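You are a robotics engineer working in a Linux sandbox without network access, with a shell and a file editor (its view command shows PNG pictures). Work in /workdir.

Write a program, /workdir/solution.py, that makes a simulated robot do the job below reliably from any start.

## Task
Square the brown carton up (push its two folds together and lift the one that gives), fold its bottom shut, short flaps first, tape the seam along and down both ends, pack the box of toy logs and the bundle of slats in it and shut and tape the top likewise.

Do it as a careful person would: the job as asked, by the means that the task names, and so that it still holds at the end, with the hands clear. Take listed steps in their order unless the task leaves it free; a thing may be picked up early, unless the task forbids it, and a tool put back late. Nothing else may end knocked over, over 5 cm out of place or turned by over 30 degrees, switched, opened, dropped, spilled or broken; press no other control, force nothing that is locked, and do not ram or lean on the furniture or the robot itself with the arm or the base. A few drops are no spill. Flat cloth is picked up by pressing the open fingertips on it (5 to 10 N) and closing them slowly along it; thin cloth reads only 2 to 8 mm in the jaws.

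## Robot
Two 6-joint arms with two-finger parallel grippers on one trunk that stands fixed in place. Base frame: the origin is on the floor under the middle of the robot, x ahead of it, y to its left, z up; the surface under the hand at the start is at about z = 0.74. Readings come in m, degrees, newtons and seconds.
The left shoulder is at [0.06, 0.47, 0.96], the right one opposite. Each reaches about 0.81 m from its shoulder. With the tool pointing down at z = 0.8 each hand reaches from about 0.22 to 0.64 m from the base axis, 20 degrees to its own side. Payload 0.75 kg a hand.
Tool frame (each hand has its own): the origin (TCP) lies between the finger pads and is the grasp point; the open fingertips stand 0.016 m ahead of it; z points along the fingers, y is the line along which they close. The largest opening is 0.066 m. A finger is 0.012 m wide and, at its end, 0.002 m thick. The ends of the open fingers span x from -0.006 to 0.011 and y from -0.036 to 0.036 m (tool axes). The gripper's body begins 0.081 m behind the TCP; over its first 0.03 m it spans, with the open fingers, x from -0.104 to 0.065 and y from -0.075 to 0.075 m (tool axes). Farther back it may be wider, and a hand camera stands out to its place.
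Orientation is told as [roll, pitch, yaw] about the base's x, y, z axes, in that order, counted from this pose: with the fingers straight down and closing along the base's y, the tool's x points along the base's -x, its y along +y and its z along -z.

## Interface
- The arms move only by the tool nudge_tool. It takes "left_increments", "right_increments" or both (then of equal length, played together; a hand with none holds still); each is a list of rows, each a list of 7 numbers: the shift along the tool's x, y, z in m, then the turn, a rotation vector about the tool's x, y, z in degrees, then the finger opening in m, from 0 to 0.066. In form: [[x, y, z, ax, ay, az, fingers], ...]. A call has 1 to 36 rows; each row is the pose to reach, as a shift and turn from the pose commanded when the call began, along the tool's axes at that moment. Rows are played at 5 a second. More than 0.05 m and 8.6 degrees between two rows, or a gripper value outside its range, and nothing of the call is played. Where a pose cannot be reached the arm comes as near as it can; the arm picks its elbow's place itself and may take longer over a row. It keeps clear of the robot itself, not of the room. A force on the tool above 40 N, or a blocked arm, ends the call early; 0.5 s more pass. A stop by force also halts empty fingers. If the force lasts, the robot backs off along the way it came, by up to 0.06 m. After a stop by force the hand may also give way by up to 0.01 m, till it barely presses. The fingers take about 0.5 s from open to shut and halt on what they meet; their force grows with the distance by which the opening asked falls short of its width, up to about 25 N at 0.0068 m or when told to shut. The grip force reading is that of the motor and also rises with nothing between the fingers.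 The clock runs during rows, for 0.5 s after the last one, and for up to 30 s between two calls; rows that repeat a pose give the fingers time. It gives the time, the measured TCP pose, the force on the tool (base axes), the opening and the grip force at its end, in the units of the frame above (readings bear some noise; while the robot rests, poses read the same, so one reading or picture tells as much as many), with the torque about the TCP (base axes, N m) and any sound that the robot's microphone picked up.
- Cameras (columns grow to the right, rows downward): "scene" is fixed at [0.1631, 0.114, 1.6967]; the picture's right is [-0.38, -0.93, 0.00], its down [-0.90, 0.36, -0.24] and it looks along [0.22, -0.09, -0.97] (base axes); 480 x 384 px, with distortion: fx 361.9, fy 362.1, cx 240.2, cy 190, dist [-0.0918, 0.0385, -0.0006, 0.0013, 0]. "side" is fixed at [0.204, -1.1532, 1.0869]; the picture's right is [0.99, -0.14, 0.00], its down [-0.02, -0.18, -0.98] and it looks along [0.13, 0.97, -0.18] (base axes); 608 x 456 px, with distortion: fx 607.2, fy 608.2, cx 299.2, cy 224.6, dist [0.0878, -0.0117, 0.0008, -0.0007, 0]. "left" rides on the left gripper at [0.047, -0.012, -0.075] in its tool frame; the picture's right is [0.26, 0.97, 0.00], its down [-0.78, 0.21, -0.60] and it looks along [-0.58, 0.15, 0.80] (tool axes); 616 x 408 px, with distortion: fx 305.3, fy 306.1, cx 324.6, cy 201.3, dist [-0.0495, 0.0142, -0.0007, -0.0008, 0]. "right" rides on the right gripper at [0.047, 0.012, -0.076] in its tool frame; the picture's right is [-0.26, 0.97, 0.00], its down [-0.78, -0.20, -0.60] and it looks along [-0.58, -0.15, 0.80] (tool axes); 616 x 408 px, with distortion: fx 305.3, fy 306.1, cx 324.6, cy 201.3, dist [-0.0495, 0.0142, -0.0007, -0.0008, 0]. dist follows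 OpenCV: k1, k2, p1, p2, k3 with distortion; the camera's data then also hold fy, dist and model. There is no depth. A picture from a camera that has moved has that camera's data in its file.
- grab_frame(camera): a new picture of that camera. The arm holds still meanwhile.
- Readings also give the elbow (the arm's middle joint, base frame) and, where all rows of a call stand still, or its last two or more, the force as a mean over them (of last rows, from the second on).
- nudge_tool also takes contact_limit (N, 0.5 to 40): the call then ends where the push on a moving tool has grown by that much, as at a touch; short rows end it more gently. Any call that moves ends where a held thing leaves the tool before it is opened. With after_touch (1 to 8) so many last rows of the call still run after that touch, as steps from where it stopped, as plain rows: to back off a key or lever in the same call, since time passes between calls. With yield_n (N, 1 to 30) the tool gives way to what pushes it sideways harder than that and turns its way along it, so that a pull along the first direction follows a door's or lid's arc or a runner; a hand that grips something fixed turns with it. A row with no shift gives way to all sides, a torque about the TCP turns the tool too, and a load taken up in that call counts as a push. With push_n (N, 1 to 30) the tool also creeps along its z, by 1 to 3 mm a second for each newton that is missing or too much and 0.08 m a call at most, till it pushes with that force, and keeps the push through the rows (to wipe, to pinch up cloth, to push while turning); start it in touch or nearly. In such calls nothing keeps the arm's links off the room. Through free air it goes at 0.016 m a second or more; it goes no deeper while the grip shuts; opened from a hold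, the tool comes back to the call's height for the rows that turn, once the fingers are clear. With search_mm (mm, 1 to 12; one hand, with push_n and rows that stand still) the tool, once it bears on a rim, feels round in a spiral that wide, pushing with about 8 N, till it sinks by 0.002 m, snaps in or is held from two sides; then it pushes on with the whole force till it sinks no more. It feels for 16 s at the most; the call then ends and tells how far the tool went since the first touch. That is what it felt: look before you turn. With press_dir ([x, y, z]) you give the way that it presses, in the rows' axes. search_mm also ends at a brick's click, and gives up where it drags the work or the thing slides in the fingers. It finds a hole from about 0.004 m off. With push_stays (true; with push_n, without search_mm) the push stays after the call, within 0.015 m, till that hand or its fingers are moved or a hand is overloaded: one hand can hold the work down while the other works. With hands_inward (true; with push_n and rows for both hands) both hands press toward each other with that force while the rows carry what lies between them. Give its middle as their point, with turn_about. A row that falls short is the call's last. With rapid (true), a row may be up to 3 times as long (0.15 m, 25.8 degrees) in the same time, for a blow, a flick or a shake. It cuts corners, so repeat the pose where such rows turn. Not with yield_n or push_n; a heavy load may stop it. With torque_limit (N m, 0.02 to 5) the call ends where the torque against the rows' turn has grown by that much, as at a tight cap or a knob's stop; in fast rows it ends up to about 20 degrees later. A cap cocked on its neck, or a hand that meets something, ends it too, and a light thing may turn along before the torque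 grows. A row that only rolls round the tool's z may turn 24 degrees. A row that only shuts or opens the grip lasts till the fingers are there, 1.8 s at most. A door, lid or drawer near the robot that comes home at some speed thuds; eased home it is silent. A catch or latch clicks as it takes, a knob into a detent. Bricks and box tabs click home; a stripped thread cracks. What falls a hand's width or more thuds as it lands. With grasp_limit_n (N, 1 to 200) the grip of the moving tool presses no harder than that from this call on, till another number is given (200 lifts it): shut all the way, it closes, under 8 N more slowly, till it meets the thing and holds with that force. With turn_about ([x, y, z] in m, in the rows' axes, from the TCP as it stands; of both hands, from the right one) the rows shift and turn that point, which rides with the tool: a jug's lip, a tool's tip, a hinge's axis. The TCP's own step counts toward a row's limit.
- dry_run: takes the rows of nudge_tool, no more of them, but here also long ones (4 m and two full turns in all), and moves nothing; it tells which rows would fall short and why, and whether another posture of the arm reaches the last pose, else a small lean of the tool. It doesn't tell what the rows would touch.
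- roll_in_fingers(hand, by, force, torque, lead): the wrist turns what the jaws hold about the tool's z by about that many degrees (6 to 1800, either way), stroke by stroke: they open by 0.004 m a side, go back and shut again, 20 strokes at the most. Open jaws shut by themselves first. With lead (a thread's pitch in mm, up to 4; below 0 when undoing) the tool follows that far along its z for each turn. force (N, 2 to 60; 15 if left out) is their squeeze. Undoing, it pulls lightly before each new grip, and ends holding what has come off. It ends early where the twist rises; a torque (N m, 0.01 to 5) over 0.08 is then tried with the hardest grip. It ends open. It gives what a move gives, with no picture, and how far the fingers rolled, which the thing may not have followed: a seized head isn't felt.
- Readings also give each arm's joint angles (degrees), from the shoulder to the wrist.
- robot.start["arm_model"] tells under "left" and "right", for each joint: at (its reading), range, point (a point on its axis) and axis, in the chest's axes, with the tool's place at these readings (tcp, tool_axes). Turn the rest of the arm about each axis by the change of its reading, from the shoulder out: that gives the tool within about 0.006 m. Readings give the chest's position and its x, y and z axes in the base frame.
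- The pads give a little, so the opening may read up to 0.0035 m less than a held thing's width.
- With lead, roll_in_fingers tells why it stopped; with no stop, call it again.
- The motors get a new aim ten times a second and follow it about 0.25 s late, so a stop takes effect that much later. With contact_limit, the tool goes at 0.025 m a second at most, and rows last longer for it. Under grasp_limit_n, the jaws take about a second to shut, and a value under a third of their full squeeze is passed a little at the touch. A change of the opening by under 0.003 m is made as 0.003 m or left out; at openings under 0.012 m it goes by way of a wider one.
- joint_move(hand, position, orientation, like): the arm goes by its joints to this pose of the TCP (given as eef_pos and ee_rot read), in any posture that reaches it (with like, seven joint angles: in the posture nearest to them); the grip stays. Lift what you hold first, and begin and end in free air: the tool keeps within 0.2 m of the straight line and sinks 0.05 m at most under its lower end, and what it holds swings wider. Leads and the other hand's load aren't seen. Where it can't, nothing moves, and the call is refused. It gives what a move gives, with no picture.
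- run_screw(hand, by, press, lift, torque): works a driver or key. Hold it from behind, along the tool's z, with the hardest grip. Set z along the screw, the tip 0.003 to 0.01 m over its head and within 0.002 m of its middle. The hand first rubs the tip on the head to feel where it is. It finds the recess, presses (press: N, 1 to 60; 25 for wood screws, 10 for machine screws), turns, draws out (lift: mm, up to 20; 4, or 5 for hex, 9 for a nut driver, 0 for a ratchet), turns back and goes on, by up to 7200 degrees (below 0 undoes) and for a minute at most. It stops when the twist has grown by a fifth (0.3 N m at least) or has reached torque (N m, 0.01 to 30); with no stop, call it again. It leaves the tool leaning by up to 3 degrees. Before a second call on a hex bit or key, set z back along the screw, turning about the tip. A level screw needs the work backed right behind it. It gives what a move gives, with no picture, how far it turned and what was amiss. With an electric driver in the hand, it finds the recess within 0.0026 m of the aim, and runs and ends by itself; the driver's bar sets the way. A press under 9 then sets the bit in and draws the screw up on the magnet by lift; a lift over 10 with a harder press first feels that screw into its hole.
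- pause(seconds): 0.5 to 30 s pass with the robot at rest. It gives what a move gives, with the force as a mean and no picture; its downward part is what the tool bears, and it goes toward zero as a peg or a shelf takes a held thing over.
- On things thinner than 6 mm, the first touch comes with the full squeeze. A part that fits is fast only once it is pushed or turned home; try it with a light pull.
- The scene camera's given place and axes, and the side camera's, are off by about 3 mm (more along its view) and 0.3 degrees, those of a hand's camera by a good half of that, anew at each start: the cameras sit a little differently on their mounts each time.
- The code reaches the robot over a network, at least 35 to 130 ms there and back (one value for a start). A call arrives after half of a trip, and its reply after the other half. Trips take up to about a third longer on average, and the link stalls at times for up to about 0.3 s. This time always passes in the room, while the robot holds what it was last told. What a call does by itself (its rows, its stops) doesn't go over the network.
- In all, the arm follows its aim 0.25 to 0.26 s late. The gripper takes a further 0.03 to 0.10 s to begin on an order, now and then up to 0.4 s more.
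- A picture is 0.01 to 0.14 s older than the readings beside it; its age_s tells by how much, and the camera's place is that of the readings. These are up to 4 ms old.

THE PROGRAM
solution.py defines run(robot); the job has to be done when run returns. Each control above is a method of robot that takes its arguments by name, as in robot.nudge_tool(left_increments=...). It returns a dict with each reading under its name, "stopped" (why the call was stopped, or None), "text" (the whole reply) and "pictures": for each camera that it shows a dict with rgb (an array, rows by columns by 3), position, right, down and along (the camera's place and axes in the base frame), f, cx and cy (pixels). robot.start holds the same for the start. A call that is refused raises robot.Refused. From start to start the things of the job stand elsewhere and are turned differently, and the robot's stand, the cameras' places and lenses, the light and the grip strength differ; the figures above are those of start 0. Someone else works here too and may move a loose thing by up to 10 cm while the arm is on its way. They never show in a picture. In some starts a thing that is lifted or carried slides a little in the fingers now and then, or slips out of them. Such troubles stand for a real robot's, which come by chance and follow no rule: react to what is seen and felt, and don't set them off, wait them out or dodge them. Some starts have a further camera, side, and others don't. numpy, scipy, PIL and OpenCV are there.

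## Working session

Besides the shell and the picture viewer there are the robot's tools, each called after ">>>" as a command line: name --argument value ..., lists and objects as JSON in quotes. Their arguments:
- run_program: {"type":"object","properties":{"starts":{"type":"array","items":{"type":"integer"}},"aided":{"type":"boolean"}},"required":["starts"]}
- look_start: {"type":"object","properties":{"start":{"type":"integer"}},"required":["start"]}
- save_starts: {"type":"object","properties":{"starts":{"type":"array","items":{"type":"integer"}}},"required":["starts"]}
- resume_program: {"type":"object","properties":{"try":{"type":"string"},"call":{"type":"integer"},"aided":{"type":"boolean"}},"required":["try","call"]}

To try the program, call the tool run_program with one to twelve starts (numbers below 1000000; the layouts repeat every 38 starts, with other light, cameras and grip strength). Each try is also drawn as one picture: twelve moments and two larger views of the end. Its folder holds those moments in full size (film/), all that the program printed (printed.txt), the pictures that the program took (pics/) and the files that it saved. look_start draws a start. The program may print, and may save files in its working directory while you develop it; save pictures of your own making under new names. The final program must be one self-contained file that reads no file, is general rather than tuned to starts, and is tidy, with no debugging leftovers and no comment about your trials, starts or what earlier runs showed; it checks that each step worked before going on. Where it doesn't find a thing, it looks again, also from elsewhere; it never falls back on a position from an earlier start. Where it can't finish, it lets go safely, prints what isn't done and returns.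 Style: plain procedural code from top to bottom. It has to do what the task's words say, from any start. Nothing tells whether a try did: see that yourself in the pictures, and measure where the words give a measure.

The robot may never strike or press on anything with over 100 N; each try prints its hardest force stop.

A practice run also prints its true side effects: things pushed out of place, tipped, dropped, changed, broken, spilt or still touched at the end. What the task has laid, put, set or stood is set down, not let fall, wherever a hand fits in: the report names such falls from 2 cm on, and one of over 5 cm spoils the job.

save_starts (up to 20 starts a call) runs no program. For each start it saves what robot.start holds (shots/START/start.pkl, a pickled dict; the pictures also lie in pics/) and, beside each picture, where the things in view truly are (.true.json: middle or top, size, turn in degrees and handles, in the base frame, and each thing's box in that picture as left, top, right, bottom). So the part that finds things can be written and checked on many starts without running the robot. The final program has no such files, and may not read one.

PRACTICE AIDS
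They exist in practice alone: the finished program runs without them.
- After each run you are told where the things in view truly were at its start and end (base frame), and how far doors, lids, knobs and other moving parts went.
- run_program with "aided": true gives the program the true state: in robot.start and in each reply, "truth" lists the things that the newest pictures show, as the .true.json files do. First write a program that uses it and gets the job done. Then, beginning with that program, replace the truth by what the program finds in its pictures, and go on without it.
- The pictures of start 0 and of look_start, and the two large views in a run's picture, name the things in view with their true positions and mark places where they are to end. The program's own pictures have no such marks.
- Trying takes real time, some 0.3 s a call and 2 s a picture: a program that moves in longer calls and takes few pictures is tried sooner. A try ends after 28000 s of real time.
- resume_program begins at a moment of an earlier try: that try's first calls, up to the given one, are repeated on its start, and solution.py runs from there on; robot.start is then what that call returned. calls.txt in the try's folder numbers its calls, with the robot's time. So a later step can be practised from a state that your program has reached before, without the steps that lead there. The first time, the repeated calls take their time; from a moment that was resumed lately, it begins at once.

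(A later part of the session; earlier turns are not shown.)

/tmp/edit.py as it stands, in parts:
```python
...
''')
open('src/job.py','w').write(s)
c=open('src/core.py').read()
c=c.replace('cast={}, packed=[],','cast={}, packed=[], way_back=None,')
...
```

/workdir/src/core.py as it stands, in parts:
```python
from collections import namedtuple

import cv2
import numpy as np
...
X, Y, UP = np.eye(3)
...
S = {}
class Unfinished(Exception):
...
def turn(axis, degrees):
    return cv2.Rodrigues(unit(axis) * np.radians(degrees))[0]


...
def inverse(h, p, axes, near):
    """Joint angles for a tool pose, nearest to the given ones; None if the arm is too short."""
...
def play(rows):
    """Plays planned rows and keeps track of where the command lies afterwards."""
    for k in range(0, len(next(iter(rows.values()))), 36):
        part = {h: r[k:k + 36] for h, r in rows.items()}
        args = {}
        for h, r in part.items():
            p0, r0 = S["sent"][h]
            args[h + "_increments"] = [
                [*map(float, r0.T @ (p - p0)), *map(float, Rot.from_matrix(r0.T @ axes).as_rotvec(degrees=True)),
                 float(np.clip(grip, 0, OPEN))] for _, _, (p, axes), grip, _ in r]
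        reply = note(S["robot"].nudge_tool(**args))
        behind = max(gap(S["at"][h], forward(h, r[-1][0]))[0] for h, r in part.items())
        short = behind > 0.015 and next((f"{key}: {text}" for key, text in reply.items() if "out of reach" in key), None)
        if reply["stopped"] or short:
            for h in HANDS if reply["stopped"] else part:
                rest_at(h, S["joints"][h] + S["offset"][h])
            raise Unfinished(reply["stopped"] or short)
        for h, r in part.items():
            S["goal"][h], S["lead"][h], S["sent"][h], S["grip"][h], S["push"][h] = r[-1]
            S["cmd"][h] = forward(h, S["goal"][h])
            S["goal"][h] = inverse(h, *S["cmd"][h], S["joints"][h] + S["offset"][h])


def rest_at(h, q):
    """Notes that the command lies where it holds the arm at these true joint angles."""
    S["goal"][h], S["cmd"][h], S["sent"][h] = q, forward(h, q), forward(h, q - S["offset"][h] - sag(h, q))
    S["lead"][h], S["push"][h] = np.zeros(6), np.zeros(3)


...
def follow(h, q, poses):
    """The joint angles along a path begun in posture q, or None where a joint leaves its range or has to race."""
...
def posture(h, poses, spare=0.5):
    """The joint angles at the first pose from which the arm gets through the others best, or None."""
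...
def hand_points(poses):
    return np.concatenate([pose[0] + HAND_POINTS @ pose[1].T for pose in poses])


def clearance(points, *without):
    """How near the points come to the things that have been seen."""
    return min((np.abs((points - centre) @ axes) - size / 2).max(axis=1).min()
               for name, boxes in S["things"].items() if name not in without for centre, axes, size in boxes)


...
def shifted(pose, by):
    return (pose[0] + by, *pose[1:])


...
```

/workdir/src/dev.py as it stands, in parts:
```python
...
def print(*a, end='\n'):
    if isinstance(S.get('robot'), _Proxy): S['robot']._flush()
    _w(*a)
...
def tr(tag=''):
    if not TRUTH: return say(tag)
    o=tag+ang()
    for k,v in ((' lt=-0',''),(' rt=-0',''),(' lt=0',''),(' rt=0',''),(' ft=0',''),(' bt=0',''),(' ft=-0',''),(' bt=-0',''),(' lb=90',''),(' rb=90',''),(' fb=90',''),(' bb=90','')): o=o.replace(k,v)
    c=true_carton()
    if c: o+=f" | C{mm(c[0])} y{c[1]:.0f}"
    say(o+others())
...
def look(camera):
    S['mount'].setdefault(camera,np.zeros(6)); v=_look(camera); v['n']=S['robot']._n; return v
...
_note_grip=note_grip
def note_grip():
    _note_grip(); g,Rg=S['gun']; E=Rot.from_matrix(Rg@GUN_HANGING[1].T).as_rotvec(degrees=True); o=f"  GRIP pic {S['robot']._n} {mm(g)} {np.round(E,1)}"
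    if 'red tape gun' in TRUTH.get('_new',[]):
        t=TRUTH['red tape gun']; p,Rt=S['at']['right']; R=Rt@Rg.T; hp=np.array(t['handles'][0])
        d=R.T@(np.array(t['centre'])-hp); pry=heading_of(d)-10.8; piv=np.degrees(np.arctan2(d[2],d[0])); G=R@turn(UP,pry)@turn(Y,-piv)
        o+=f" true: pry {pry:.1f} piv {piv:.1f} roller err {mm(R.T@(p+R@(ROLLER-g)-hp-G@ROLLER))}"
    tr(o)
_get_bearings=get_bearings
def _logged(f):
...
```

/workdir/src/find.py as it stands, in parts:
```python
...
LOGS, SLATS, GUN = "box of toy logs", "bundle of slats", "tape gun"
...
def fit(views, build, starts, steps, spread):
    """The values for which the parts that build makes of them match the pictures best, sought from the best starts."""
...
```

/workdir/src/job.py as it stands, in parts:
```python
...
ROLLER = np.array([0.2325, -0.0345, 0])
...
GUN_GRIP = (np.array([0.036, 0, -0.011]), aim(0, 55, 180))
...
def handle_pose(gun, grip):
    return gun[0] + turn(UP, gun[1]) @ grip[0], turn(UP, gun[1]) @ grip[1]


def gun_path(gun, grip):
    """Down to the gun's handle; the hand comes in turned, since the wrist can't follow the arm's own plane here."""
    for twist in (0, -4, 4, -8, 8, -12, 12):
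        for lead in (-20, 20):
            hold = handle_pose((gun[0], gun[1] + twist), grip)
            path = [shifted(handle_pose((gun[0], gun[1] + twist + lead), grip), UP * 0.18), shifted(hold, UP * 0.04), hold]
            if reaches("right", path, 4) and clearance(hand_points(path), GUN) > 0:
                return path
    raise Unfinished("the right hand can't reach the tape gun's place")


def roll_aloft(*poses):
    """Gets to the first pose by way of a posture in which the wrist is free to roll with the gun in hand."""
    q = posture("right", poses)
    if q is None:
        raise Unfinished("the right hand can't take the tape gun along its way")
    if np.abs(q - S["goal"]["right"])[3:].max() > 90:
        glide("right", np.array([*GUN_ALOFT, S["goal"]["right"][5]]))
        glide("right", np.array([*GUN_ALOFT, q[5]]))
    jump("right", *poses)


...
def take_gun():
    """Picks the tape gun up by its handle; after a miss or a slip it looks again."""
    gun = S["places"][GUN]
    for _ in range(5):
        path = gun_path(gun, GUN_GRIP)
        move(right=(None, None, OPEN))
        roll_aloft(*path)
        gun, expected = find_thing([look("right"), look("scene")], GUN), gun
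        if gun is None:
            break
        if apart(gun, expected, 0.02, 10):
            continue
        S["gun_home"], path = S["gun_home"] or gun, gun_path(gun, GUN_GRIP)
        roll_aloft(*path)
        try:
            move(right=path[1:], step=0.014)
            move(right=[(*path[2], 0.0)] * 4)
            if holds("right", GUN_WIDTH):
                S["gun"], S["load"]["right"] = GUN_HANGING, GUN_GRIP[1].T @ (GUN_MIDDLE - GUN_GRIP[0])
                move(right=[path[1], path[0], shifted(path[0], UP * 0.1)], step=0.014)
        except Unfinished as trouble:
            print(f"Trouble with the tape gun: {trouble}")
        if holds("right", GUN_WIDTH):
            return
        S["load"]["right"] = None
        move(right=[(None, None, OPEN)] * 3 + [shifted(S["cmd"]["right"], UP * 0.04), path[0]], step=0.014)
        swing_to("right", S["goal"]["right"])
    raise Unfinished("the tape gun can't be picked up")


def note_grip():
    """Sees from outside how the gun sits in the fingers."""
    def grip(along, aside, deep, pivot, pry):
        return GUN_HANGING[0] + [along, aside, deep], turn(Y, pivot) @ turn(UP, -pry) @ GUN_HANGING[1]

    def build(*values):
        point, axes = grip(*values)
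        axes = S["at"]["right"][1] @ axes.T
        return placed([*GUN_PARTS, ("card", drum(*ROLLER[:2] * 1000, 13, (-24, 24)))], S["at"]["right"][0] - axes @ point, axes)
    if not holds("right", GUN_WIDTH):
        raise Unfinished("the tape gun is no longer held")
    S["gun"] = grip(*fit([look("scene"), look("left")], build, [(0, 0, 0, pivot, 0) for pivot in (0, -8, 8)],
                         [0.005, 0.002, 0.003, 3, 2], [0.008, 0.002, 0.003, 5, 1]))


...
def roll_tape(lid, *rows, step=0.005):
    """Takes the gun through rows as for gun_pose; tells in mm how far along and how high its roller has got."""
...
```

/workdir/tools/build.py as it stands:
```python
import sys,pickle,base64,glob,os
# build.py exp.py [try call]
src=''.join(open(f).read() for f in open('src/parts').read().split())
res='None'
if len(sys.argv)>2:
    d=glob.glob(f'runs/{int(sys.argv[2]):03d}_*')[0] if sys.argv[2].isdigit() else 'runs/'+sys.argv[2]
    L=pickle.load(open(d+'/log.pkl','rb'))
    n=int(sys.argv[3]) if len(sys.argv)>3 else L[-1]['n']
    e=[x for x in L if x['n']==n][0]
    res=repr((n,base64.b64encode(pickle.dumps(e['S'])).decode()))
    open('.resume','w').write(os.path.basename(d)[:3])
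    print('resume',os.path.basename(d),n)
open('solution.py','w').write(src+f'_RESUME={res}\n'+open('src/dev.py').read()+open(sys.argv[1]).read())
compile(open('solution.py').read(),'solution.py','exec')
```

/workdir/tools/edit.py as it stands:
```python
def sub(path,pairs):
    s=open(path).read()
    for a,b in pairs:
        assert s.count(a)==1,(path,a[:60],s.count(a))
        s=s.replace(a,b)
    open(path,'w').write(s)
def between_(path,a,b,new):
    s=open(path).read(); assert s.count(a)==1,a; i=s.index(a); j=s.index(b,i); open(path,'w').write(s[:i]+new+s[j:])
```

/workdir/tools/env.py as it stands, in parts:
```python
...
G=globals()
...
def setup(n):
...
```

```bash
cd /workdir && cp src/job.py src/job_n1.py && cp src/core.py src/core_n1.py && python3 - <<'E'
import sys; sys.path.insert(0,'tools')
from edit import sub,between_
between_('src/job.py','def gun_path(gun, grip):','def roll_aloft','''def gun_path(gun, grip, tilts=(0,)):
    """Down to the gun's handle; the hand comes in turned, since its wrist must not straighten on the way."""
    options = []
    for twist, tilt, lead in product(range(-12, 13, 4), tilts, (-20, 20)):
        hold, above = (handle_pose((gun[0], gun[1] + twist + by), (grip[0], turn(Y, tilt) @ grip[1])) for by in (0, lead))
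        path = [shifted(above, UP * 0.18), shifted(hold, UP * 0.04), hold]
        q = posture("right", path, 4)
        if q is not None and clearance(hand_points(path), GUN) > 0:
            bend = (follow("right", q, path)[:, 4] - S["offset"]["right"][4]) * np.sign(q[4])
            options.append((abs(twist) / 3 + abs(tilt) / 7 - min(bend.min(), 10), path))
    if not options:
        raise Unfinished("the right hand can't reach the tape gun's place")
    return min(options, key=lambda option: option[0])[1]


''')
sub('src/job.py',[("""        path = gun_path(gun, GUN_GRIP)
        move""","""        path = gun_path(gun, GUN_GRIP, (0, -7))
        move"""),("S[\"gun_home\"] or gun, gun_path(gun, GUN_GRIP)","S[\"gun_home\"] or gun, gun_path(gun, GUN_GRIP, (0, -7))"),
('''    """Sees from outside how the gun sits in the fingers."""''','''    """Sees from outside how the gun sits in the fingers; tells whether it sits well enough to tape with."""'''),
('''    S["gun"] = grip(*fit([look("scene"), look("left")], build, [(0, 0, 0, pivot, 0) for pivot in (0, -8, 8)],
                         [0.005, 0.002, 0.003, 3, 2], [0.008, 0.002, 0.003, 5, 1]))
''','''    slip = fit([look("scene"), look("left")], build, [(0, 0, 0, pivot, 0) for pivot in (0, -8, 8)],
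               [0.005, 0.002, 0.003, 3, 2], [0.008, 0.002, 0.003, 5, 1])
    S["gun"] = grip(*slip)
    return np.all(np.abs(slip) < [0.018, 0.01, 0.013, 10, 10])
'''),
('''    note_grip()
    roll_tape(lid, (-160''','''    if not note_grip():
        raise Unfinished("the tape gun has slid in the fingers")
    roll_tape(lid, (-160''')])
sub('src/core.py',[("from collections import namedtuple\n","from collections import namedtuple\nfrom itertools import product\n"),
('''        short = behind > 0.015 and next((f"{key}: {text}" for key, text in reply.items() if "out of reach" in key), None)
        if reply["stopped"] or short:
''','''        short = [h for h in part if any(key.startswith(h + " hand out of reach") for key in reply)]
        if reply["stopped"] or short and behind > 0.011:
'''),('''            raise Unfinished(reply["stopped"] or short)
''','''            raise Unfinished(reply["stopped"] or f"the {short[0]} arm falls short")
'''),('''            S["goal"][h] = inverse(h, *S["cmd"][h], S["joints"][h] + S["offset"][h])

''','''            S["goal"][h] = inverse(h, *S["cmd"][h], S["joints"][h] + S["offset"][h])
        for h in short:
            rest_at(h, S["joints"][h] + S["offset"][h])

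''')])
sub('src/dev.py',[("    _note_grip(); g,Rg","    ok=_note_grip(); g,Rg"),("""hp-G@ROLLER))}"
    tr(o)
""","""hp-G@ROLLER))}"
    tr(o); return ok
""")])
E
cat tools/edit.py; cd tools; python3 - <<'E'
from env import *
import time
for n in (1,7,20,28,32,3):
    T,_=setup(n); S['offset']['right'][4]=4; t=time.process_time(); p=gun_path(S['places'][GUN],GUN_GRIP,(0,-7)); q=posture('right',p,4)
    print(n,'%.2fs'%(time.process_time()-t),follow('right',q,p)[[0,-1]].round(), np.degrees(np.arcsin(-p[2][1][2,2])))
E
```

```text
def sub(path,pairs):
    s=open(path).read()
    for a,b in pairs:
        assert s.count(a)==1,(path,a[:60],s.count(a))
        s=s.replace(a,b)
    open(path,'w').write(s)
def between_(path,a,b,new):
    s=open(path).read(); assert s.count(a)==1,a; i=s.index(a); j=s.index(b,i); open(path,'w').write(s[:i]+new+s[j:])
1 0.09s [[-11.  -5. 132.  55.  29. 101.]
 [ -4.  28. 139. 167.  29.   4.]] 48.00000000000001
7 0.08s [[-11.  -6. 132.  55.  30.  99.]
 [ -4.  27. 140. 165.  30.   5.]] 48.00000000000001
20 0.10s [[ -1.  11. 110.  50.  35. 104.]
 [  3.  35. 118. 142.  17.  25.]] 48.00000000000001
28 0.09s [[-11.  -3. 128.  55.  30. 100.]
 [ -4.  28. 136. 163.  27.   7.]] 48.00000000000001
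32 0.09s [[  14.    5.  119.  -52.   32. -101.]
 [   9.   31.  127. -154.   22.  -14.]] 48.00000000000001
3 0.08s [[  19.  -15.  141.  -56.   30.  -97.]
 [  11.   25.  150. -168.   37.   -1.]] 48.00000000000001
```

```bash
cd /workdir && sed -i 's|abs(twist) / 3 + abs(tilt) / 7 - min|(abs(twist) + abs(tilt)) / 3 - min|' src/job.py && python3 tools/build.py exp/m0.py
```

```text
(no output)
```

>>> run_program --starts '[21,22,23,24,25,26,27,28,29,30,31,33]' --aided true

```text
start 21: the program ran to its end; ended at 760 s after 376 calls; force stops 0; side effects: none; picture: runs/102_start21/film.png
truly, at the start (base frame, m): brown carton middle [0.409, -0.095, 0.742], turned -112.0 degrees; box of toy logs middle [0.324, 0.134, 0.761], turned 106.0 degrees; brown carton inside top [0.372, -0.08, 0.813], turned -112.0 degrees; bundle of slats middle [0.511, 0.116, 0.755], turned 173.0 degrees; brown carton left bottom flap middle [0.35, -0.033, 0.748], turned to 0.0 degrees (shut 90.0, open 0.0); brown carton back bottom flap middle [0.282, -0.195, 0.751], turned to 0.0 degrees (shut 90.0, open 0.0); brown carton front bottom flap middle [0.333, -0.065, 0.742], turned to 0.0 degrees (shut 90.0, open 0.0); brown carton left wall middle [0.422, -0.062, 0.748], turned to 2.0 degrees (shut 90.0, open 0.0); brown carton back wall middle [0.357, -0.225, 0.751], turned to 178.0 degrees (shut 90.0, open 0.0); brown carton back top flap middle [0.433, -0.255, 0.751], turned to 0.0 degrees (shut 90.0, open 0.0); brown carton left top flap middle [0.494, -0.091, 0.748], turned to 0.0 degrees (shut 90.0, open 0.0); brown carton front top flap middle [0.485, -0.125, 0.742], turned to 0.0 degrees (shut 90.0, open 0.0); red tape gun middle [0.457, -0.418,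 0.769], turned -5.0 degrees
truly, at the end (base frame, m): brown carton middle [0.413, -0.107, 0.787], turned -44.0 degrees; box of toy logs middle [0.368, -0.165, 0.768], turned 136.0 degrees; brown carton inside top [0.362, -0.158, 0.748], turned -44.0 degrees; bundle of slats middle [0.369, -0.162, 0.804], turned 136.0 degrees; brown carton right top flap middle [0.412, -0.205, 0.829], turned to 89.8 degrees (shut 90.0, open 0.0); red tape gun middle [0.455, -0.412, 0.769], turned -9.0 degrees; brown carton right wall middle [0.437, -0.231, 0.787], turned to 92.3 degrees (shut 90.0, open 0.0); brown carton back top flap middle [0.333, -0.18, 0.833], turned to 89.9 degrees (shut 90.0, open 0.0); brown carton front top flap middle [0.388, -0.132, 0.833], turned to 90.1 degrees (shut 90.0, open 0.0); brown carton back wall middle [0.308, -0.205, 0.787], turned to 87.7 degrees (shut 90.0, open 0.0)
truly, parts that move: brown carton left bottom flap turns from 90 (shut) to 0 (open) degrees: 0 at the start, 0 to 125.9 on the way, 89.7 at the end; brown carton back bottom flap turns from 90 (shut) to 0 (open) degrees: 0 at the start, 0 to 90.3 on the way, 90 at the end; brown carton front bottom flap turns from 90 (shut) to 0 (open) degrees: 0 at the start, 0 to 90.4 on the way, 90 at the end; brown carton left wall turns from 90 (shut) to 0 (open) degrees: 2 at the start, 2 to 135.1 on the way, 92.3 at the end; brown carton back wall turns from 90 (shut) to 0 (open) degrees: 178 at the start, 45 to 178 on the way, 87.7 at the end; brown carton back top flap turns from 90 (shut) to 0 (open) degrees: 0 at the start, -40.6 to 90.4 on the way, 89.9 at the end; brown carton left top flap turns from 90 (shut) to 0 (open) degrees: 0 at the start, 0 to 96.9 on the way, 89.8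 at the end; brown carton front top flap turns from 90 (shut) to 0 (open) degrees: 0 at the start, -40.4 to 90.3 on the way, 90.1 at the end

start 22: the program ran to its end; ended at 1107 s after 553 calls; force stops 0; side effects: none; picture: runs/102_start22/film.png
truly, at the start (base frame, m): brown carton middle [0.394, -0.119, 0.742], turned -85.0 degrees; box of toy logs middle [0.373, 0.108, 0.761], turned 23.0 degrees; brown carton inside top [0.354, -0.122, 0.813], turned -85.0 degrees; bundle of slats middle [0.569, 0.15, 0.755], turned -1.0 degrees; brown carton left bottom flap middle [0.314, -0.09, 0.748], turned to 0.0 degrees (shut 90.0, open 0.0); brown carton back bottom flap middle [0.324, -0.265, 0.751], turned to 0.0 degrees (shut 90.0, open 0.0); brown carton left wall middle [0.391, -0.084, 0.748], turned to 2.0 degrees (shut 90.0, open 0.0); brown carton back wall middle [0.405, -0.258, 0.751], turned to 178.0 degrees (shut 90.0, open 0.0); brown carton left top flap middle [0.468, -0.078, 0.748], turned to 0.0 degrees (shut 90.0, open 0.0); brown carton front bottom flap middle [0.313, -0.125, 0.742], turned to 0.0 degrees (shut 90.0, open 0.0); brown carton back top flap middle [0.486, -0.252, 0.751], turned to 0.0 degrees (shut 90.0, open 0.0); brown carton front top flap middle [0.475, -0.112, 0.742], turned to 0.0 degrees (shut 90.0, open 0.0); red tape gun middle [0.471, -0.444, 0.769], turned 6.0 degrees
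truly, at the end (base frame, m): brown carton middle [0.412, -0.099, 0.787], turned -46.0 degrees; box of toy logs middle [0.37, -0.159, 0.768], turned 135.0 degrees; brown carton inside top [0.361, -0.149, 0.748], turned -46.0 degrees; bundle of slats middle [0.344, -0.126, 0.804], turned -45.0 degrees; brown carton right top flap middle [0.41, -0.201, 0.829], turned to 89.8 degrees (shut 90.0, open 0.0); red tape gun middle [0.463, -0.429, 0.769], turned 9.0 degrees; brown carton right wall middle [0.435, -0.226, 0.787], turned to 89.4 degrees (shut 90.0, open 0.0); brown carton back top flap middle [0.335, -0.175, 0.833], turned to 89.9 degrees (shut 90.0, open 0.0); brown carton front top flap middle [0.387, -0.124, 0.833], turned to 90.2 degrees (shut 90.0, open 0.0); brown carton back wall middle [0.31, -0.2, 0.787], turned to 90.6 degrees (shut 90.0, open 0.0)
truly, parts that move: brown carton left bottom flap turns from 90 (shut) to 0 (open) degrees: 0 at the start, 0 to 125.7 on the way, 89.7 at the end; brown carton back bottom flap turns from 90 (shut) to 0 (open) degrees: 0 at the start, 0 to 90.3 on the way, 90 at the end; brown carton left wall turns from 90 (shut) to 0 (open) degrees: 2 at the start, 2 to 135.1 on the way, 89.4 at the end; brown carton back wall turns from 90 (shut) to 0 (open) degrees: 178 at the start, 45 to 178 on the way, 90.6 at the end; brown carton left top flap turns from 90 (shut) to 0 (open) degrees: 0 at the start, -1.1 to 96.8 on the way, 89.8 at the end; brown carton front bottom flap turns from 90 (shut) to 0 (open) degrees: 0 at the start, 0 to 90.4 on the way, 90 at the end; brown carton back top flap turns from 90 (shut) to 0 (open) degrees: 0 at the start, -40.1 to 90.4 on the way, 89.9 at the end; brown carton front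 top flap turns from 90 (shut) to 0 (open) degrees: 0 at the start, -40.8 to 90.3 on the way, 90.2 at the end

start 23: the program ran to its end; ended at 682 s after 368 calls; force stops 0; side effects: none; picture: runs/102_start23/film.png
truly, at the start (base frame, m): brown carton middle [0.459, 0.027, 0.742], turned -85.0 degrees; box of toy logs middle [0.336, 0.201, 0.761], turned 15.0 degrees; brown carton inside top [0.419, 0.023, 0.813], turned -85.0 degrees; bundle of slats middle [0.505, 0.199, 0.755], turned -165.0 degrees; brown carton back bottom flap middle [0.391, -0.12, 0.751], turned to 0.0 degrees (shut 90.0, open 0.0); brown carton back wall middle [0.472, -0.113, 0.751], turned to 178.0 degrees (shut 90.0, open 0.0); brown carton front bottom flap middle [0.378, 0.019, 0.742], turned to 0.0 degrees (shut 90.0, open 0.0); brown carton left bottom flap middle [0.378, 0.054, 0.748], turned to 0.0 degrees (shut 90.0, open 0.0); brown carton left wall middle [0.455, 0.062, 0.748], turned to 2.0 degrees (shut 90.0, open 0.0); brown carton back top flap middle [0.553, -0.105, 0.751], turned to 0.0 degrees (shut 90.0, open 0.0); brown carton left top flap middle [0.532, 0.069, 0.748], turned to 0.0 degrees (shut 90.0, open 0.0); brown carton front top flap middle [0.54, 0.034, 0.742], turned to 0.0 degrees (shut 90.0, open 0.0); red tape gun middle [0.466, -0.391, 0.769], turned 4.0 degrees; carton leaflet middle [0.73, 0.004, 0.873], turned -91.0 degrees
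truly, at the end (base frame, m): brown carton middle [0.425, -0.063, 0.787], turned -64.0 degrees; box of toy logs middle [0.367, -0.113, 0.768], turned -64.0 degrees; brown carton inside top [0.361, -0.094, 0.748], turned -64.0 degrees; bundle of slats middle [0.505, 0.199, 0.755], turned -165.0 degrees; brown carton left top flap middle [0.313, 0.003, 0.865], turned to -0.0 degrees (shut 90.0, open 0.0); brown carton front top flap middle [0.434, -0.059, 0.867], turned to -15.1 degrees (shut 90.0, open 0.0); brown carton left wall middle [0.313, 0.003, 0.787], turned to 90.9 degrees (shut 90.0, open 0.0); brown carton right top flap middle [0.407, -0.189, 0.865], turned to -0.0 degrees (shut 90.0, open 0.0); red tape gun middle [0.461, -0.398, 0.769], turned 5.0 degrees; brown carton back top flap middle [0.286, -0.128, 0.867], turned to -16.0 degrees (shut 90.0, open 0.0); brown carton left bottom flap middle [0.328, -0.03, 0.745], turned to 89.7 degrees (shut 90.0, open 0.0); carton leaflet middle [0.73, 0.004, 0.873], turned -91.0 degrees; brown carton front bottom flap middle [0.393, -0.078, 0.742], turned to 90.1 degrees (shut 90.0, open 0.0); brown carton right wall middle [0.407, -0.189, 0.787], turned to 90.9 degrees (shut 90.0, open 0.0); brown carton back wall middle [0.295, -0.124, 0.787], turned to 89.1 degrees (shut 90.0, open 0.0)
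truly, parts that move: brown carton back bottom flap turns from 90 (shut) to 0 (open) degrees: 0 at the start, 0 to 90.3 on the way, 90 at the end; brown carton back wall turns from 90 (shut) to 0 (open) degrees: 178 at the start, 45 to 178 on the way, 89.1 at the end; brown carton front bottom flap turns from 90 (shut) to 0 (open) degrees: 0 at the start, 0 to 90.4 on the way, 90.1 at the end; brown carton left bottom flap turns from 90 (shut) to 0 (open) degrees: 0 at the start, 0 to 125.2 on the way, 89.7 at the end; brown carton left wall turns from 90 (shut) to 0 (open) degrees: 2 at the start, 2 to 135.1 on the way, 90.9 at the end; brown carton back top flap turns from 90 (shut) to 0 (open) degrees: 0 at the start, -38.2 to 4.5 on the way, -16 at the end; brown carton left top flap turns from 90 (shut) to 0 (open) degrees: 0 at the start, 0 to 0 on the way, -0 at the end; brown carton front top flap turns from 90 (shut) to 0 (open) degrees: 0 at the start, -36.6 to 2.5 on the way, -15.1 at the end

start 24: the program ran to its end; ended at 963 s after 548 calls; force stops 1, the hardest at 45 N; side effects: none; picture: runs/102_start24/film.png
truly, at the start (base frame, m): brown carton middle [0.437, -0.06, 0.742], turned -90.0 degrees; box of toy logs middle [0.316, 0.128, 0.761], turned 1.0 degrees; brown carton inside top [0.397, -0.06, 0.813], turned -90.0 degrees; bundle of slats middle [0.542, 0.13, 0.755], turned 0.0 degrees; brown carton back bottom flap middle [0.356, -0.2, 0.751], turned to 0.0 degrees (shut 90.0, open 0.0); brown carton front bottom flap middle [0.356, -0.06, 0.742], turned to 0.0 degrees (shut 90.0, open 0.0); brown carton left bottom flap middle [0.36, -0.025, 0.748], turned to 0.0 degrees (shut 90.0, open 0.0); brown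 carton back wall middle [0.437, -0.2, 0.751], turned to 178.0 degrees (shut 90.0, open 0.0); brown carton left wall middle [0.437, -0.025, 0.748], turned to 2.0 degrees (shut 90.0, open 0.0); brown carton back top flap middle [0.518, -0.2, 0.751], turned to 0.0 degrees (shut 90.0, open 0.0); brown carton front top flap middle [0.518, -0.06, 0.742], turned to 0.0 degrees (shut 90.0, open 0.0); brown carton left top flap middle [0.514, -0.025, 0.748], turned to 0.0 degrees (shut 90.0, open 0.0); red tape gun middle [0.456, -0.414, 0.769], turned 0.0 degrees
truly, at the end (base frame, m): brown carton middle [0.411, -0.181, 0.787], turned -34.0 degrees; box of toy logs middle [0.38, -0.234, 0.768], turned -32.0 degrees; brown carton inside top [0.371, -0.241, 0.748], turned -34.0 degrees; bundle of slats middle [0.397, -0.199, 0.8], turned -34.0 degrees; brown carton right top flap middle [0.429, -0.278, 0.831], turned to 87.6 degrees (shut 90.0, open 0.0); brown carton back top flap middle [0.335, -0.284, 0.865], turned to 26.6 degrees (shut 90.0, open 0.0); brown carton front top flap middle [0.403, -0.194, 0.865], turned to 25.0 degrees (shut 90.0, open 0.0); brown carton right wall middle [0.457, -0.299, 0.787], turned to 92.1 degrees (shut 90.0, open 0.0); red tape gun middle [0.454, -0.408, 0.769], turned 0.0 degrees; brown carton left top flap middle [0.309, -0.2, 0.831], turned to 87.6 degrees (shut 90.0, open 0.0); brown carton back wall middle [0.326, -0.297, 0.787], turned to 87.9 degrees (shut 90.0, open 0.0); brown carton right bottom flap middle [0.429, -0.278, 0.745], turned to 89.7 degrees (shut 90.0, open 0.0); brown carton left wall middle [0.28, -0.179, 0.787], turned to 92.1 degrees (shut 90.0, open 0.0); brown carton back bottom flap middle [0.346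, -0.268, 0.742], turned to 90.0 degrees (shut 90.0, open 0.0); brown carton front bottom flap middle [0.391, -0.211, 0.742], turned to 90.0 degrees (shut 90.0, open 0.0); brown carton left bottom flap middle [0.309, -0.2, 0.745], turned to 89.7 degrees (shut 90.0, open 0.0)
truly, parts that move: brown carton back bottom flap turns from 90 (shut) to 0 (open) degrees: 0 at the start, 0 to 90.3 on the way, 90 at the end; brown carton front bottom flap turns from 90 (shut) to 0 (open) degrees: 0 at the start, 0 to 90.4 on the way, 90 at the end; brown carton left bottom flap turns from 90 (shut) to 0 (open) degrees: 0 at the start, 0 to 126 on the way, 89.7 at the end; brown carton back wall turns from 90 (shut) to 0 (open) degrees: 178 at the start, 45 to 178 on the way, 87.9 at the end; brown carton left wall turns from 90 (shut) to 0 (open) degrees: 2 at the start, 2 to 135.1 on the way, 92.1 at the end; brown carton back top flap turns from 90 (shut) to 0 (open) degrees: 0 at the start, -40.8 to 60.3 on the way, 26.6 at the end; brown carton front top flap turns from 90 (shut) to 0 (open) degrees: 0 at the start, -38.7 to 52.7 on the way, 25 at the end; brown carton left top flap turns from 90 (shut) to 0 (open) degrees: 0 at the start, 0 to 96.9 on the way, 87.6 at the end

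start 25: the program ran to its end; ended at 889 s after 505 calls; force stops 2, the hardest at 44 N; side effects: none; picture: runs/102_start25/film.png
truly, at the start (base frame, m): box of toy logs middle [0.33, 0.11, 0.761], turned 14.0 degrees; brown carton inside top [0.435, -0.067, 0.813], turned -121.0 degrees; bundle of slats middle [0.51, 0.156, 0.755], turned 17.0 degrees; brown carton back bottom flap middle [0.328, -0.165, 0.751], turned to 0.0 degrees (shut 90.0, open 0.0); brown carton right bottom flap middle [0.313, -0.198, 0.744], turned to -0.0 degrees (shut 90.0, open 0.0); brown carton back wall middle [0.398, -0.207, 0.751], turned to 178.0 degrees (shut 90.0, open 0.0); brown carton front bottom flap middle [0.399, -0.045, 0.742], turned to 0.0 degrees (shut 90.0, open 0.0); brown carton right wall middle [0.379, -0.237, 0.744], turned to 2.0 degrees (shut 90.0, open 0.0); brown carton left bottom flap middle [0.42, -0.017, 0.748], turned to 0.0 degrees (shut 90.0, open 0.0); brown carton left wall middle [0.487, -0.057, 0.748], turned to 2.0 degrees (shut 90.0, open 0.0); brown carton back top flap middle [0.467, -0.249, 0.751], turned to 0.0 degrees (shut 90.0, open 0.0); brown carton right top flap middle [0.446, -0.277, 0.744], turned to -0.0 degrees (shut 90.0, open 0.0); brown carton front top flap middle [0.539, -0.128, 0.742], turned to 0.0 degrees (shut 90.0, open 0.0); brown carton left top flap middle [0.554, -0.096, 0.748], turned to 0.0 degrees (shut 90.0, open 0.0); red tape gun middle [0.433, -0.442, 0.769], turned -3.0 degrees; carton leaflet middle [0.745, -0.126, 0.873], turned -91.0 degrees
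truly, at the end (base frame, m): brown carton middle [0.384, -0.11, 0.787], turned -38.0 degrees; box of toy logs middle [0.351, -0.175, 0.768], turned -38.0 degrees; brown carton inside top [0.34, -0.167, 0.748], turned -38.0 degrees; bundle of slats middle [0.35, -0.171, 0.804], turned -38.0 degrees; brown carton left top flap middle [0.28, -0.122, 0.831], turned to 87.5 degrees (shut 90.0, open 0.0); brown carton right top flap middle [0.394, -0.208, 0.831], turned to 86.7 degrees (shut 90.0, open 0.0); brown carton front top flap middle [0.38, -0.115, 0.868], turned to 10.3 degrees (shut 90.0, open 0.0); brown carton back top flap middle [0.298, -0.211, 0.867], turned to 18.9 degrees (shut 90.0, open 0.0); brown carton left wall middle [0.253, -0.099, 0.787], turned to 92.3 degrees (shut 90.0, open 0.0); brown carton right wall middle [0.421, -0.231, 0.787], turned to 92.3 degrees (shut 90.0, open 0.0); brown carton left bottom flap middle [0.28, -0.122, 0.745], turned to 89.7 degrees (shut 90.0, open 0.0); brown carton back wall middle [0.291, -0.22, 0.787], turned to 87.7 degrees (shut 90.0, open 0.0); brown carton right bottom flap middle [0.394, -0.208, 0.745], turned to 89.7 degrees (shut 90.0, open 0.0); red tape gun middle [0.43, -0.443, 0.769], turned -7.0 degrees; brown carton front bottom flap middle [0.362, -0.138, 0.742], turned to 90.0 degrees (shut 90.0, open 0.0); brown carton back bottom flap middle [0.313, -0.192, 0.742], turned to 90.0 degrees (shut 90.0, open 0.0)
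truly, parts that move: brown carton back bottom flap turns from 90 (shut) to 0 (open) degrees: 0 at the start, 0 to 90.3 on the way, 90 at the end; brown carton right bottom flap turns from 90 (shut) to 0 (open) degrees: -0 at the start, -0 to 121.9 on the way, 89.7 at the end; brown carton back wall turns from 90 (shut) to 0 (open) degrees: 178 at the start, 45 to 178 on the way, 87.7 at the end; brown carton front bottom flap turns from 90 (shut) to 0 (open) degrees: 0 at the start, 0 to 90.4 on the way, 90 at the end; brown carton right wall turns from 90 (shut) to 0 (open) degrees: 2 at the start, 2 to 135.1 on the way, 92.3 at the end; brown carton left bottom flap turns from 90 (shut) to 0 (open) degrees: 0 at the start, 0 to 125.3 on the way, 89.7 at the end; brown carton left wall turns from 90 (shut) to 0 (open) degrees: 2 at the start, 2 to 135.1 on the way, 92.3 at the end; brown carton back top flap turns from 90 (shut) to 0 (open) degrees: 0 at the start, -41.4 to 41.8 on the way, 18.9 at the end

start 26: the program ran to its end; ended at 750 s after 380 calls; force stops 0; side effects: none; picture: runs/102_start26/film.png
truly, at the start (base frame, m): brown carton middle [0.437, -0.06, 0.742], turned -90.0 degrees; box of toy logs middle [0.389, 0.152, 0.761], turned -119.0 degrees; brown carton inside top [0.397, -0.06, 0.813], turned -90.0 degrees; bundle of slats middle [0.561, 0.147, 0.755], turned -42.0 degrees; packing scale tare button middle [0.285, 0.741, 0.899], slid to -0.0 (shut 0.0, open 0.002); packing scale middle [0.23, 0.827, 0.889], turned 0.0 degrees; brown carton back bottom flap middle [0.356, -0.2, 0.751], turned to 0.0 degrees (shut 90.0, open 0.0); brown carton right bottom flap middle [0.36, -0.235, 0.744], turned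 to -0.0 degrees (shut 90.0, open 0.0); brown carton back wall middle [0.437, -0.2, 0.751], turned to 178.0 degrees (shut 90.0, open 0.0); brown carton front bottom flap middle [0.356, -0.06, 0.742], turned to 0.0 degrees (shut 90.0, open 0.0); brown carton left bottom flap middle [0.36, -0.025, 0.748], turned to 0.0 degrees (shut 90.0, open 0.0); brown carton right wall middle [0.437, -0.235, 0.744], turned to 2.0 degrees (shut 90.0, open 0.0); brown carton left wall middle [0.437, -0.025, 0.748], turned to 2.0 degrees (shut 90.0, open 0.0); brown carton back top flap middle [0.518, -0.2, 0.751], turned to 0.0 degrees (shut 90.0, open 0.0); brown carton right top flap middle [0.514, -0.235, 0.744], turned to -0.0 degrees (shut 90.0, open 0.0); brown carton front top flap middle [0.518, -0.06, 0.742], turned to 0.0 degrees (shut 90.0, open 0.0)
truly, at the end (base frame, m): brown carton middle [0.41, -0.099, 0.787], turned -43.0 degrees; box of toy logs middle [0.369, -0.162, 0.768], turned -43.0 degrees; brown carton inside top [0.361, -0.152, 0.748], turned -43.0 degrees; bundle of slats middle [0.369, -0.163, 0.804], turned -43.0 degrees; brown carton right top flap middle [0.412, -0.197, 0.829], turned to 89.9 degrees (shut 90.0, open 0.0); red tape gun middle [0.451, -0.418, 0.769], turned -1.0 degrees; brown carton right wall middle [0.437, -0.222, 0.787], turned to 92.3 degrees (shut 90.0, open 0.0); brown carton back top flap middle [0.332, -0.174, 0.833], turned to 90.0 degrees (shut 90.0, open 0.0); brown carton front top flap middle [0.386, -0.125, 0.833], turned to 90.2 degrees (shut 90.0, open 0.0); brown carton back wall middle [0.308, -0.2, 0.787], turned to 87.7 degrees (shut 90.0, open 0.0)
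truly, parts that move: packing scale tare button slides from 0 (shut) to 2 (open) mm: -0 at the start, -0 to -0 on the way, -0 at the end; brown carton back bottom flap turns from 90 (shut) to 0 (open) degrees: 0 at the start, 0 to 90.3 on the way, 90 at the end; brown carton right bottom flap turns from 90 (shut) to 0 (open) degrees: -0 at the start, -0 to 120.8 on the way, 89.7 at the end; brown carton back wall turns from 90 (shut) to 0 (open) degrees: 178 at the start, 45 to 178 on the way, 87.7 at the end; brown carton front bottom flap turns from 90 (shut) to 0 (open) degrees: 0 at the start, 0 to 90.4 on the way, 90 at the end; brown carton left bottom flap turns from 90 (shut) to 0 (open) degrees: 0 at the start, 0 to 125.5 on the way, 89.7 at the end; brown carton right wall turns from 90 (shut) to 0 (open) degrees: 2 at the start, 2 to 135.1 on the way, 92.3 at the end; brown carton left wall turns from 90 (shut) to 0 (open) degrees: 2 at the start, 2 to 135.1 on the way, 92.3 at the end

start 27: the program ran to its end; ended at 466 s after 312 calls; force stops 0; side effects: none; picture: runs/102_start27/film.png
truly, at the start (base frame, m): brown carton middle [0.371, -0.078, 0.742], turned -92.0 degrees; box of toy logs middle [0.414, 0.138, 0.761], turned -17.0 degrees; brown carton inside top [0.331, -0.077, 0.813], turned -92.0 degrees; bundle of slats middle [0.581, 0.147, 0.755], turned -163.0 degrees; brown carton back wall middle [0.366, -0.218, 0.751], turned to 178.0 degrees (shut 90.0, open 0.0); brown carton back top flap middle [0.447, -0.221, 0.751], turned to 0.0 degrees (shut 90.0, open 0.0); brown carton front top flap middle [0.452, -0.081, 0.742], turned to 0.0 degrees (shut 90.0, open 0.0); brown carton left wall middle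 [0.372, -0.043, 0.748], turned to 2.0 degrees (shut 90.0, open 0.0); brown carton right wall middle [0.364, -0.253, 0.744], turned to 2.0 degrees (shut 90.0, open 0.0); brown carton left top flap middle [0.449, -0.046, 0.748], turned to 0.0 degrees (shut 90.0, open 0.0); brown carton back bottom flap middle [0.284, -0.215, 0.751], turned to 0.0 degrees (shut 90.0, open 0.0); brown carton right top flap middle [0.442, -0.256, 0.744], turned to -0.0 degrees (shut 90.0, open 0.0); brown carton front bottom flap middle [0.289, -0.075, 0.742], turned to 0.0 degrees (shut 90.0, open 0.0); brown carton left bottom flap middle [0.295, -0.04, 0.748], turned to 0.0 degrees (shut 90.0, open 0.0); brown carton right bottom flap middle [0.287, -0.25, 0.744], turned to -0.0 degrees (shut 90.0, open 0.0); red tape gun middle [0.438, -0.444, 0.769], turned 13.0 degrees
truly, at the end (base frame, m): brown carton middle [0.304, -0.19, 0.856], turned -42.0 degrees; box of toy logs middle [0.414, 0.138, 0.761], turned -17.0 degrees; brown carton inside top [0.352, -0.137, 0.896], turned -42.0 degrees; bundle of slats middle [0.581, 0.147, 0.755], turned -163.0 degrees; brown carton front bottom flap middle [0.323, -0.169, 0.924], turned to 52.6 degrees (shut 90.0, open 0.0); brown carton right bottom flap middle [0.406, -0.184, 0.9], turned to 87.6 degrees (shut 90.0, open 0.0); brown carton back bottom flap middle [0.382, -0.106, 0.924], turned to 52.5 degrees (shut 90.0, open 0.0); brown carton left bottom flap middle [0.299, -0.091, 0.9], turned to 87.6 degrees (shut 90.0, open 0.0); brown carton left wall middle [0.273, -0.066, 0.856], turned to 89.0 degrees (shut 90.0, open 0.0); brown carton right wall middle [0.432, -0.208, 0.856], turned to 89.0 degrees (shut 90.0, open 0.0);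 brown carton back wall middle [0.401, -0.085, 0.856], turned to 91.0 degrees (shut 90.0, open 0.0); brown carton front top flap middle [0.304, -0.19, 0.775], turned to 1.1 degrees (shut 90.0, open 0.0); brown carton left top flap middle [0.273, -0.066, 0.779], turned to -0.0 degrees (shut 90.0, open 0.0)
truly, parts that move: brown carton back wall turns from 90 (shut) to 0 (open) degrees: 178 at the start, 45 to 178 on the way, 91 at the end; brown carton back top flap turns from 90 (shut) to 0 (open) degrees: 0 at the start, -1.2 to 8.2 on the way, 1.1 at the end; brown carton front top flap turns from 90 (shut) to 0 (open) degrees: 0 at the start, -5.6 to 3.5 on the way, 1.1 at the end; brown carton left wall turns from 90 (shut) to 0 (open) degrees: 2 at the start, 2 to 135.1 on the way, 89 at the end; brown carton right wall turns from 90 (shut) to 0 (open) degrees: 2 at the start, 2 to 135.1 on the way, 89 at the end; brown carton left top flap turns from 90 (shut) to 0 (open) degrees: 0 at the start, 0 to 0 on the way, -0 at the end; brown carton back bottom flap turns from 90 (shut) to 0 (open) degrees: 0 at the start, 0 to 90.3 on the way, 52.5 at the end; brown carton right top flap turns from 90 (shut) to 0 (open) degrees: -0 at the start, -0 to -0 on the way, -0 at the end

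start 28: the program ran to its end; ended at 850 s after 415 calls; force stops 0; side effects: none; picture: runs/102_start28/film.png
truly, at the start (base frame, m): brown carton middle [0.379, -0.077, 0.742], turned -91.0 degrees; box of toy logs middle [0.391, 0.114, 0.761], turned 5.0 degrees; brown carton inside top [0.339, -0.077, 0.813], turned -91.0 degrees; bundle of slats middle [0.544, 0.119, 0.755], turned -123.0 degrees; brown carton back wall middle [0.376, -0.217, 0.751], turned to 178.0 degrees (shut 90.0, open 0.0); brown carton back bottom flap middle [0.295, -0.216, 0.751], turned to 0.0 degrees (shut 90.0, open 0.0); brown carton right wall middle [0.375, -0.253, 0.744], turned to 2.0 degrees (shut 90.0, open 0.0); brown carton back top flap middle [0.457, -0.219, 0.751], turned to 0.0 degrees (shut 90.0, open 0.0); brown carton right bottom flap middle [0.298, -0.251, 0.744], turned to -0.0 degrees (shut 90.0, open 0.0); brown carton right top flap middle [0.453, -0.254, 0.744], turned to -0.0 degrees (shut 90.0, open 0.0); brown carton front bottom flap middle [0.297, -0.076, 0.742], turned to 0.0 degrees (shut 90.0, open 0.0); brown carton left wall middle [0.379, -0.042, 0.748], turned to 2.0 degrees (shut 90.0, open 0.0); brown carton front top flap middle [0.46, -0.079, 0.742], turned to 0.0 degrees (shut 90.0, open 0.0); brown carton left bottom flap middle [0.302, -0.041, 0.748], turned to 0.0 degrees (shut 90.0, open 0.0); brown carton left top flap middle [0.457, -0.044, 0.748], turned to 0.0 degrees (shut 90.0, open 0.0); red tape gun middle [0.523, -0.456, 0.769], turned 3.0 degrees
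truly, at the end (base frame, m): brown carton middle [0.403, -0.1, 0.787], turned -43.0 degrees; box of toy logs middle [0.368, -0.165, 0.768], turned 137.0 degrees; brown carton inside top [0.354, -0.153, 0.748], turned -43.0 degrees; bundle of slats middle [0.368, -0.166, 0.804], turned -43.0 degrees; brown carton right top flap middle [0.405, -0.198, 0.829], turned to 89.8 degrees (shut 90.0, open 0.0); red tape gun middle [0.515, -0.438, 0.769], turned 11.0 degrees; brown carton right wall middle [0.43, -0.224, 0.787], turned to 92.3 degrees (shut 90.0, open 0.0); brown carton back top flap middle [0.325, -0.175, 0.833], turned to 89.9 degrees (shut 90.0, open 0.0); brown carton front top flap middle [0.379, -0.126, 0.833], turned to 90.1 degrees (shut 90.0, open 0.0); brown carton back wall middle [0.301, -0.201, 0.787], turned to 87.7 degrees (shut 90.0, open 0.0)
truly, parts that move: brown carton back wall turns from 90 (shut) to 0 (open) degrees: 178 at the start, 45 to 178 on the way, 87.7 at the end; brown carton back bottom flap turns from 90 (shut) to 0 (open) degrees: 0 at the start, 0 to 90.3 on the way, 90 at the end; brown carton right wall turns from 90 (shut) to 0 (open) degrees: 2 at the start, 2 to 135.1 on the way, 92.3 at the end; brown carton back top flap turns from 90 (shut) to 0 (open) degrees: 0 at the start, -40.2 to 90.4 on the way, 89.9 at the end; brown carton right bottom flap turns from 90 (shut) to 0 (open) degrees: -0 at the start, -0 to 120.1 on the way, 89.7 at the end; brown carton right top flap turns from 90 (shut) to 0 (open) degrees: -0 at the start, -0 to 96.7 on the way, 89.8 at the end; brown carton front bottom flap turns from 90 (shut) to 0 (open) degrees: 0 at the start, 0 to 90.4 on the way, 90 at the end; brown carton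 left wall turns from 90 (shut) to 0 (open) degrees: 2 at the start, 2 to 135.1 on the way, 92.3 at the end

start 29: the program ran to its end; ended at 749 s after 384 calls; force stops 0; side effects: none; picture: runs/102_start29/film.png
truly, at the start (base frame, m): box of toy logs middle [0.479, 0.252, 0.761], turned -80.0 degrees; brown carton inside top [0.361, -0.003, 0.813], turned -63.0 degrees; bundle of slats middle [0.576, 0.104, 0.755], turned -83.0 degrees; brown carton back bottom flap middle [0.387, -0.147, 0.751], turned to 0.0 degrees (shut 90.0, open 0.0); brown carton right bottom flap middle [0.406, -0.176, 0.744], turned to -0.0 degrees (shut 90.0, open 0.0); brown carton front bottom flap middle [0.324, -0.022, 0.742], turned to 0.0 degrees (shut 90.0, open 0.0); brown carton back wall middle [0.459, -0.11, 0.751], turned to 178.0 degrees (shut 90.0, open 0.0); brown carton left bottom flap middle [0.312, 0.011, 0.748], turned to 0.0 degrees (shut 90.0, open 0.0); brown carton right wall middle [0.475, -0.142, 0.744], turned to 2.0 degrees (shut 90.0, open 0.0); brown carton left wall middle [0.381, 0.046, 0.748], turned to 2.0 degrees (shut 90.0, open 0.0); brown carton back top flap middle [0.532, -0.074, 0.751], turned to 0.0 degrees (shut 90.0, open 0.0); brown carton right top flap middle [0.544, -0.107, 0.744], turned to -0.0 degrees (shut 90.0, open 0.0); brown carton left top flap middle [0.45, 0.081, 0.748], turned to 0.0 degrees (shut 90.0, open 0.0); brown carton front top flap middle [0.469, 0.051, 0.742], turned to 0.0 degrees (shut 90.0, open 0.0); red tape gun middle [0.449, -0.348, 0.769], turned -2.0 degrees; carton leaflet middle [0.736, -0.011, 0.873], turned -86.0 degrees
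truly, at the end (base frame, m): brown carton middle [0.405, -0.101, 0.787], turned -44.0 degrees; box of toy logs middle [0.365, -0.165, 0.768], turned -44.0 degrees; brown carton inside top [0.355, -0.153, 0.748], turned -44.0 degrees; bundle of slats middle [0.364, -0.164, 0.804], turned -44.0 degrees; brown carton right top flap middle [0.405, -0.199, 0.829], turned to 89.8 degrees (shut 90.0, open 0.0); red tape gun middle [0.435, -0.347, 0.769], turned -2.0 degrees; brown carton right wall middle [0.429, -0.225, 0.787], turned to 92.5 degrees (shut 90.0, open 0.0); brown carton back top flap middle [0.325, -0.174, 0.833], turned to 89.9 degrees (shut 90.0, open 0.0); brown carton front top flap middle [0.38, -0.127, 0.833], turned to 90.2 degrees (shut 90.0, open 0.0); brown carton back wall middle [0.3, -0.2, 0.787], turned to 87.5 degrees (shut 90.0, open 0.0)
truly, parts that move: brown carton back bottom flap turns from 90 (shut) to 0 (open) degrees: 0 at the start, 0 to 90.3 on the way, 90 at the end; brown carton right bottom flap turns from 90 (shut) to 0 (open) degrees: -0 at the start, -0 to 114.8 on the way, 89.7 at the end; brown carton front bottom flap turns from 90 (shut) to 0 (open) degrees: 0 at the start, 0 to 90.4 on the way, 90 at the end; brown carton back wall turns from 90 (shut) to 0 (open) degrees: 178 at the start, 45 to 178 on the way, 87.5 at the end; brown carton left bottom flap turns from 90 (shut) to 0 (open) degrees: 0 at the start, 0 to 125.5 on the way, 89.7 at the end; brown carton right wall turns from 90 (shut) to 0 (open) degrees: 2 at the start, 2 to 135.1 on the way, 92.5 at the end; brown carton left wall turns from 90 (shut) to 0 (open) degrees: 2 at the start, 2 to 135 on the way, 92.5 at the end; brown carton back top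 flap turns from 90 (shut) to 0 (open) degrees: 0 at the start, -38.9 to 90.4 on the way, 89.9 at the end

start 30: the program ran to its end; ended at 760 s after 391 calls; force stops 0; side effects: none; picture: runs/102_start30/film.png
truly, at the start (base frame, m): brown carton middle [0.47, -0.003, 0.742], turned -104.0 degrees; box of toy logs middle [0.34, 0.246, 0.761], turned -84.0 degrees; brown carton inside top [0.432, 0.007, 0.813], turned -104.0 degrees; bundle of slats middle [0.508, 0.219, 0.755], turned 123.0 degrees; brown carton left bottom flap middle [0.404, 0.05, 0.748], turned to 0.0 degrees (shut 90.0, open 0.0); brown carton back bottom flap middle [0.357, -0.119, 0.751], turned to 0.0 degrees (shut 90.0, open 0.0); brown carton right bottom flap middle [0.352, -0.154, 0.744], turned to -0.0 degrees (shut 90.0, open 0.0); brown carton front bottom flap middle [0.391, 0.017, 0.742], turned to 0.0 degrees (shut 90.0, open 0.0); brown carton left wall middle [0.479, 0.031, 0.748], turned to 2.0 degrees (shut 90.0, open 0.0); brown carton back wall middle [0.436, -0.139, 0.751], turned to 178.0 degrees (shut 90.0, open 0.0); brown carton left top flap middle [0.554, 0.012, 0.748], turned to 0.0 degrees (shut 90.0, open 0.0); brown carton back top flap middle [0.515, -0.159, 0.751], turned to 0.0 degrees (shut 90.0, open 0.0); brown carton front top flap middle [0.549, -0.023, 0.742], turned to 0.0 degrees (shut 90.0, open 0.0); red tape gun middle [0.432, -0.353, 0.769], turned 2.0 degrees
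truly, at the end (base frame, m): brown carton middle [0.41, -0.097, 0.787], turned -45.0 degrees; box of toy logs middle [0.37, -0.161, 0.768], turned -46.0 degrees; brown carton inside top [0.358, -0.148, 0.748], turned -45.0 degrees; bundle of slats middle [0.369, -0.164, 0.804], turned 135.0 degrees; brown carton right top flap middle [0.408, -0.197, 0.829], turned to 89.9 degrees (shut 90.0, open 0.0); red tape gun middle [0.422, -0.355, 0.769], turned 3.0 degrees; brown carton right wall middle [0.433, -0.223, 0.787], turned to 90.7 degrees (shut 90.0, open 0.0); brown carton back top flap middle [0.331, -0.172, 0.833], turned to 89.9 degrees (shut 90.0, open 0.0); brown carton front top flap middle [0.384, -0.122, 0.833], turned to 90.3 degrees (shut 90.0, open 0.0); brown carton back wall middle [0.306, -0.197, 0.787], turned to 89.3 degrees (shut 90.0, open 0.0)
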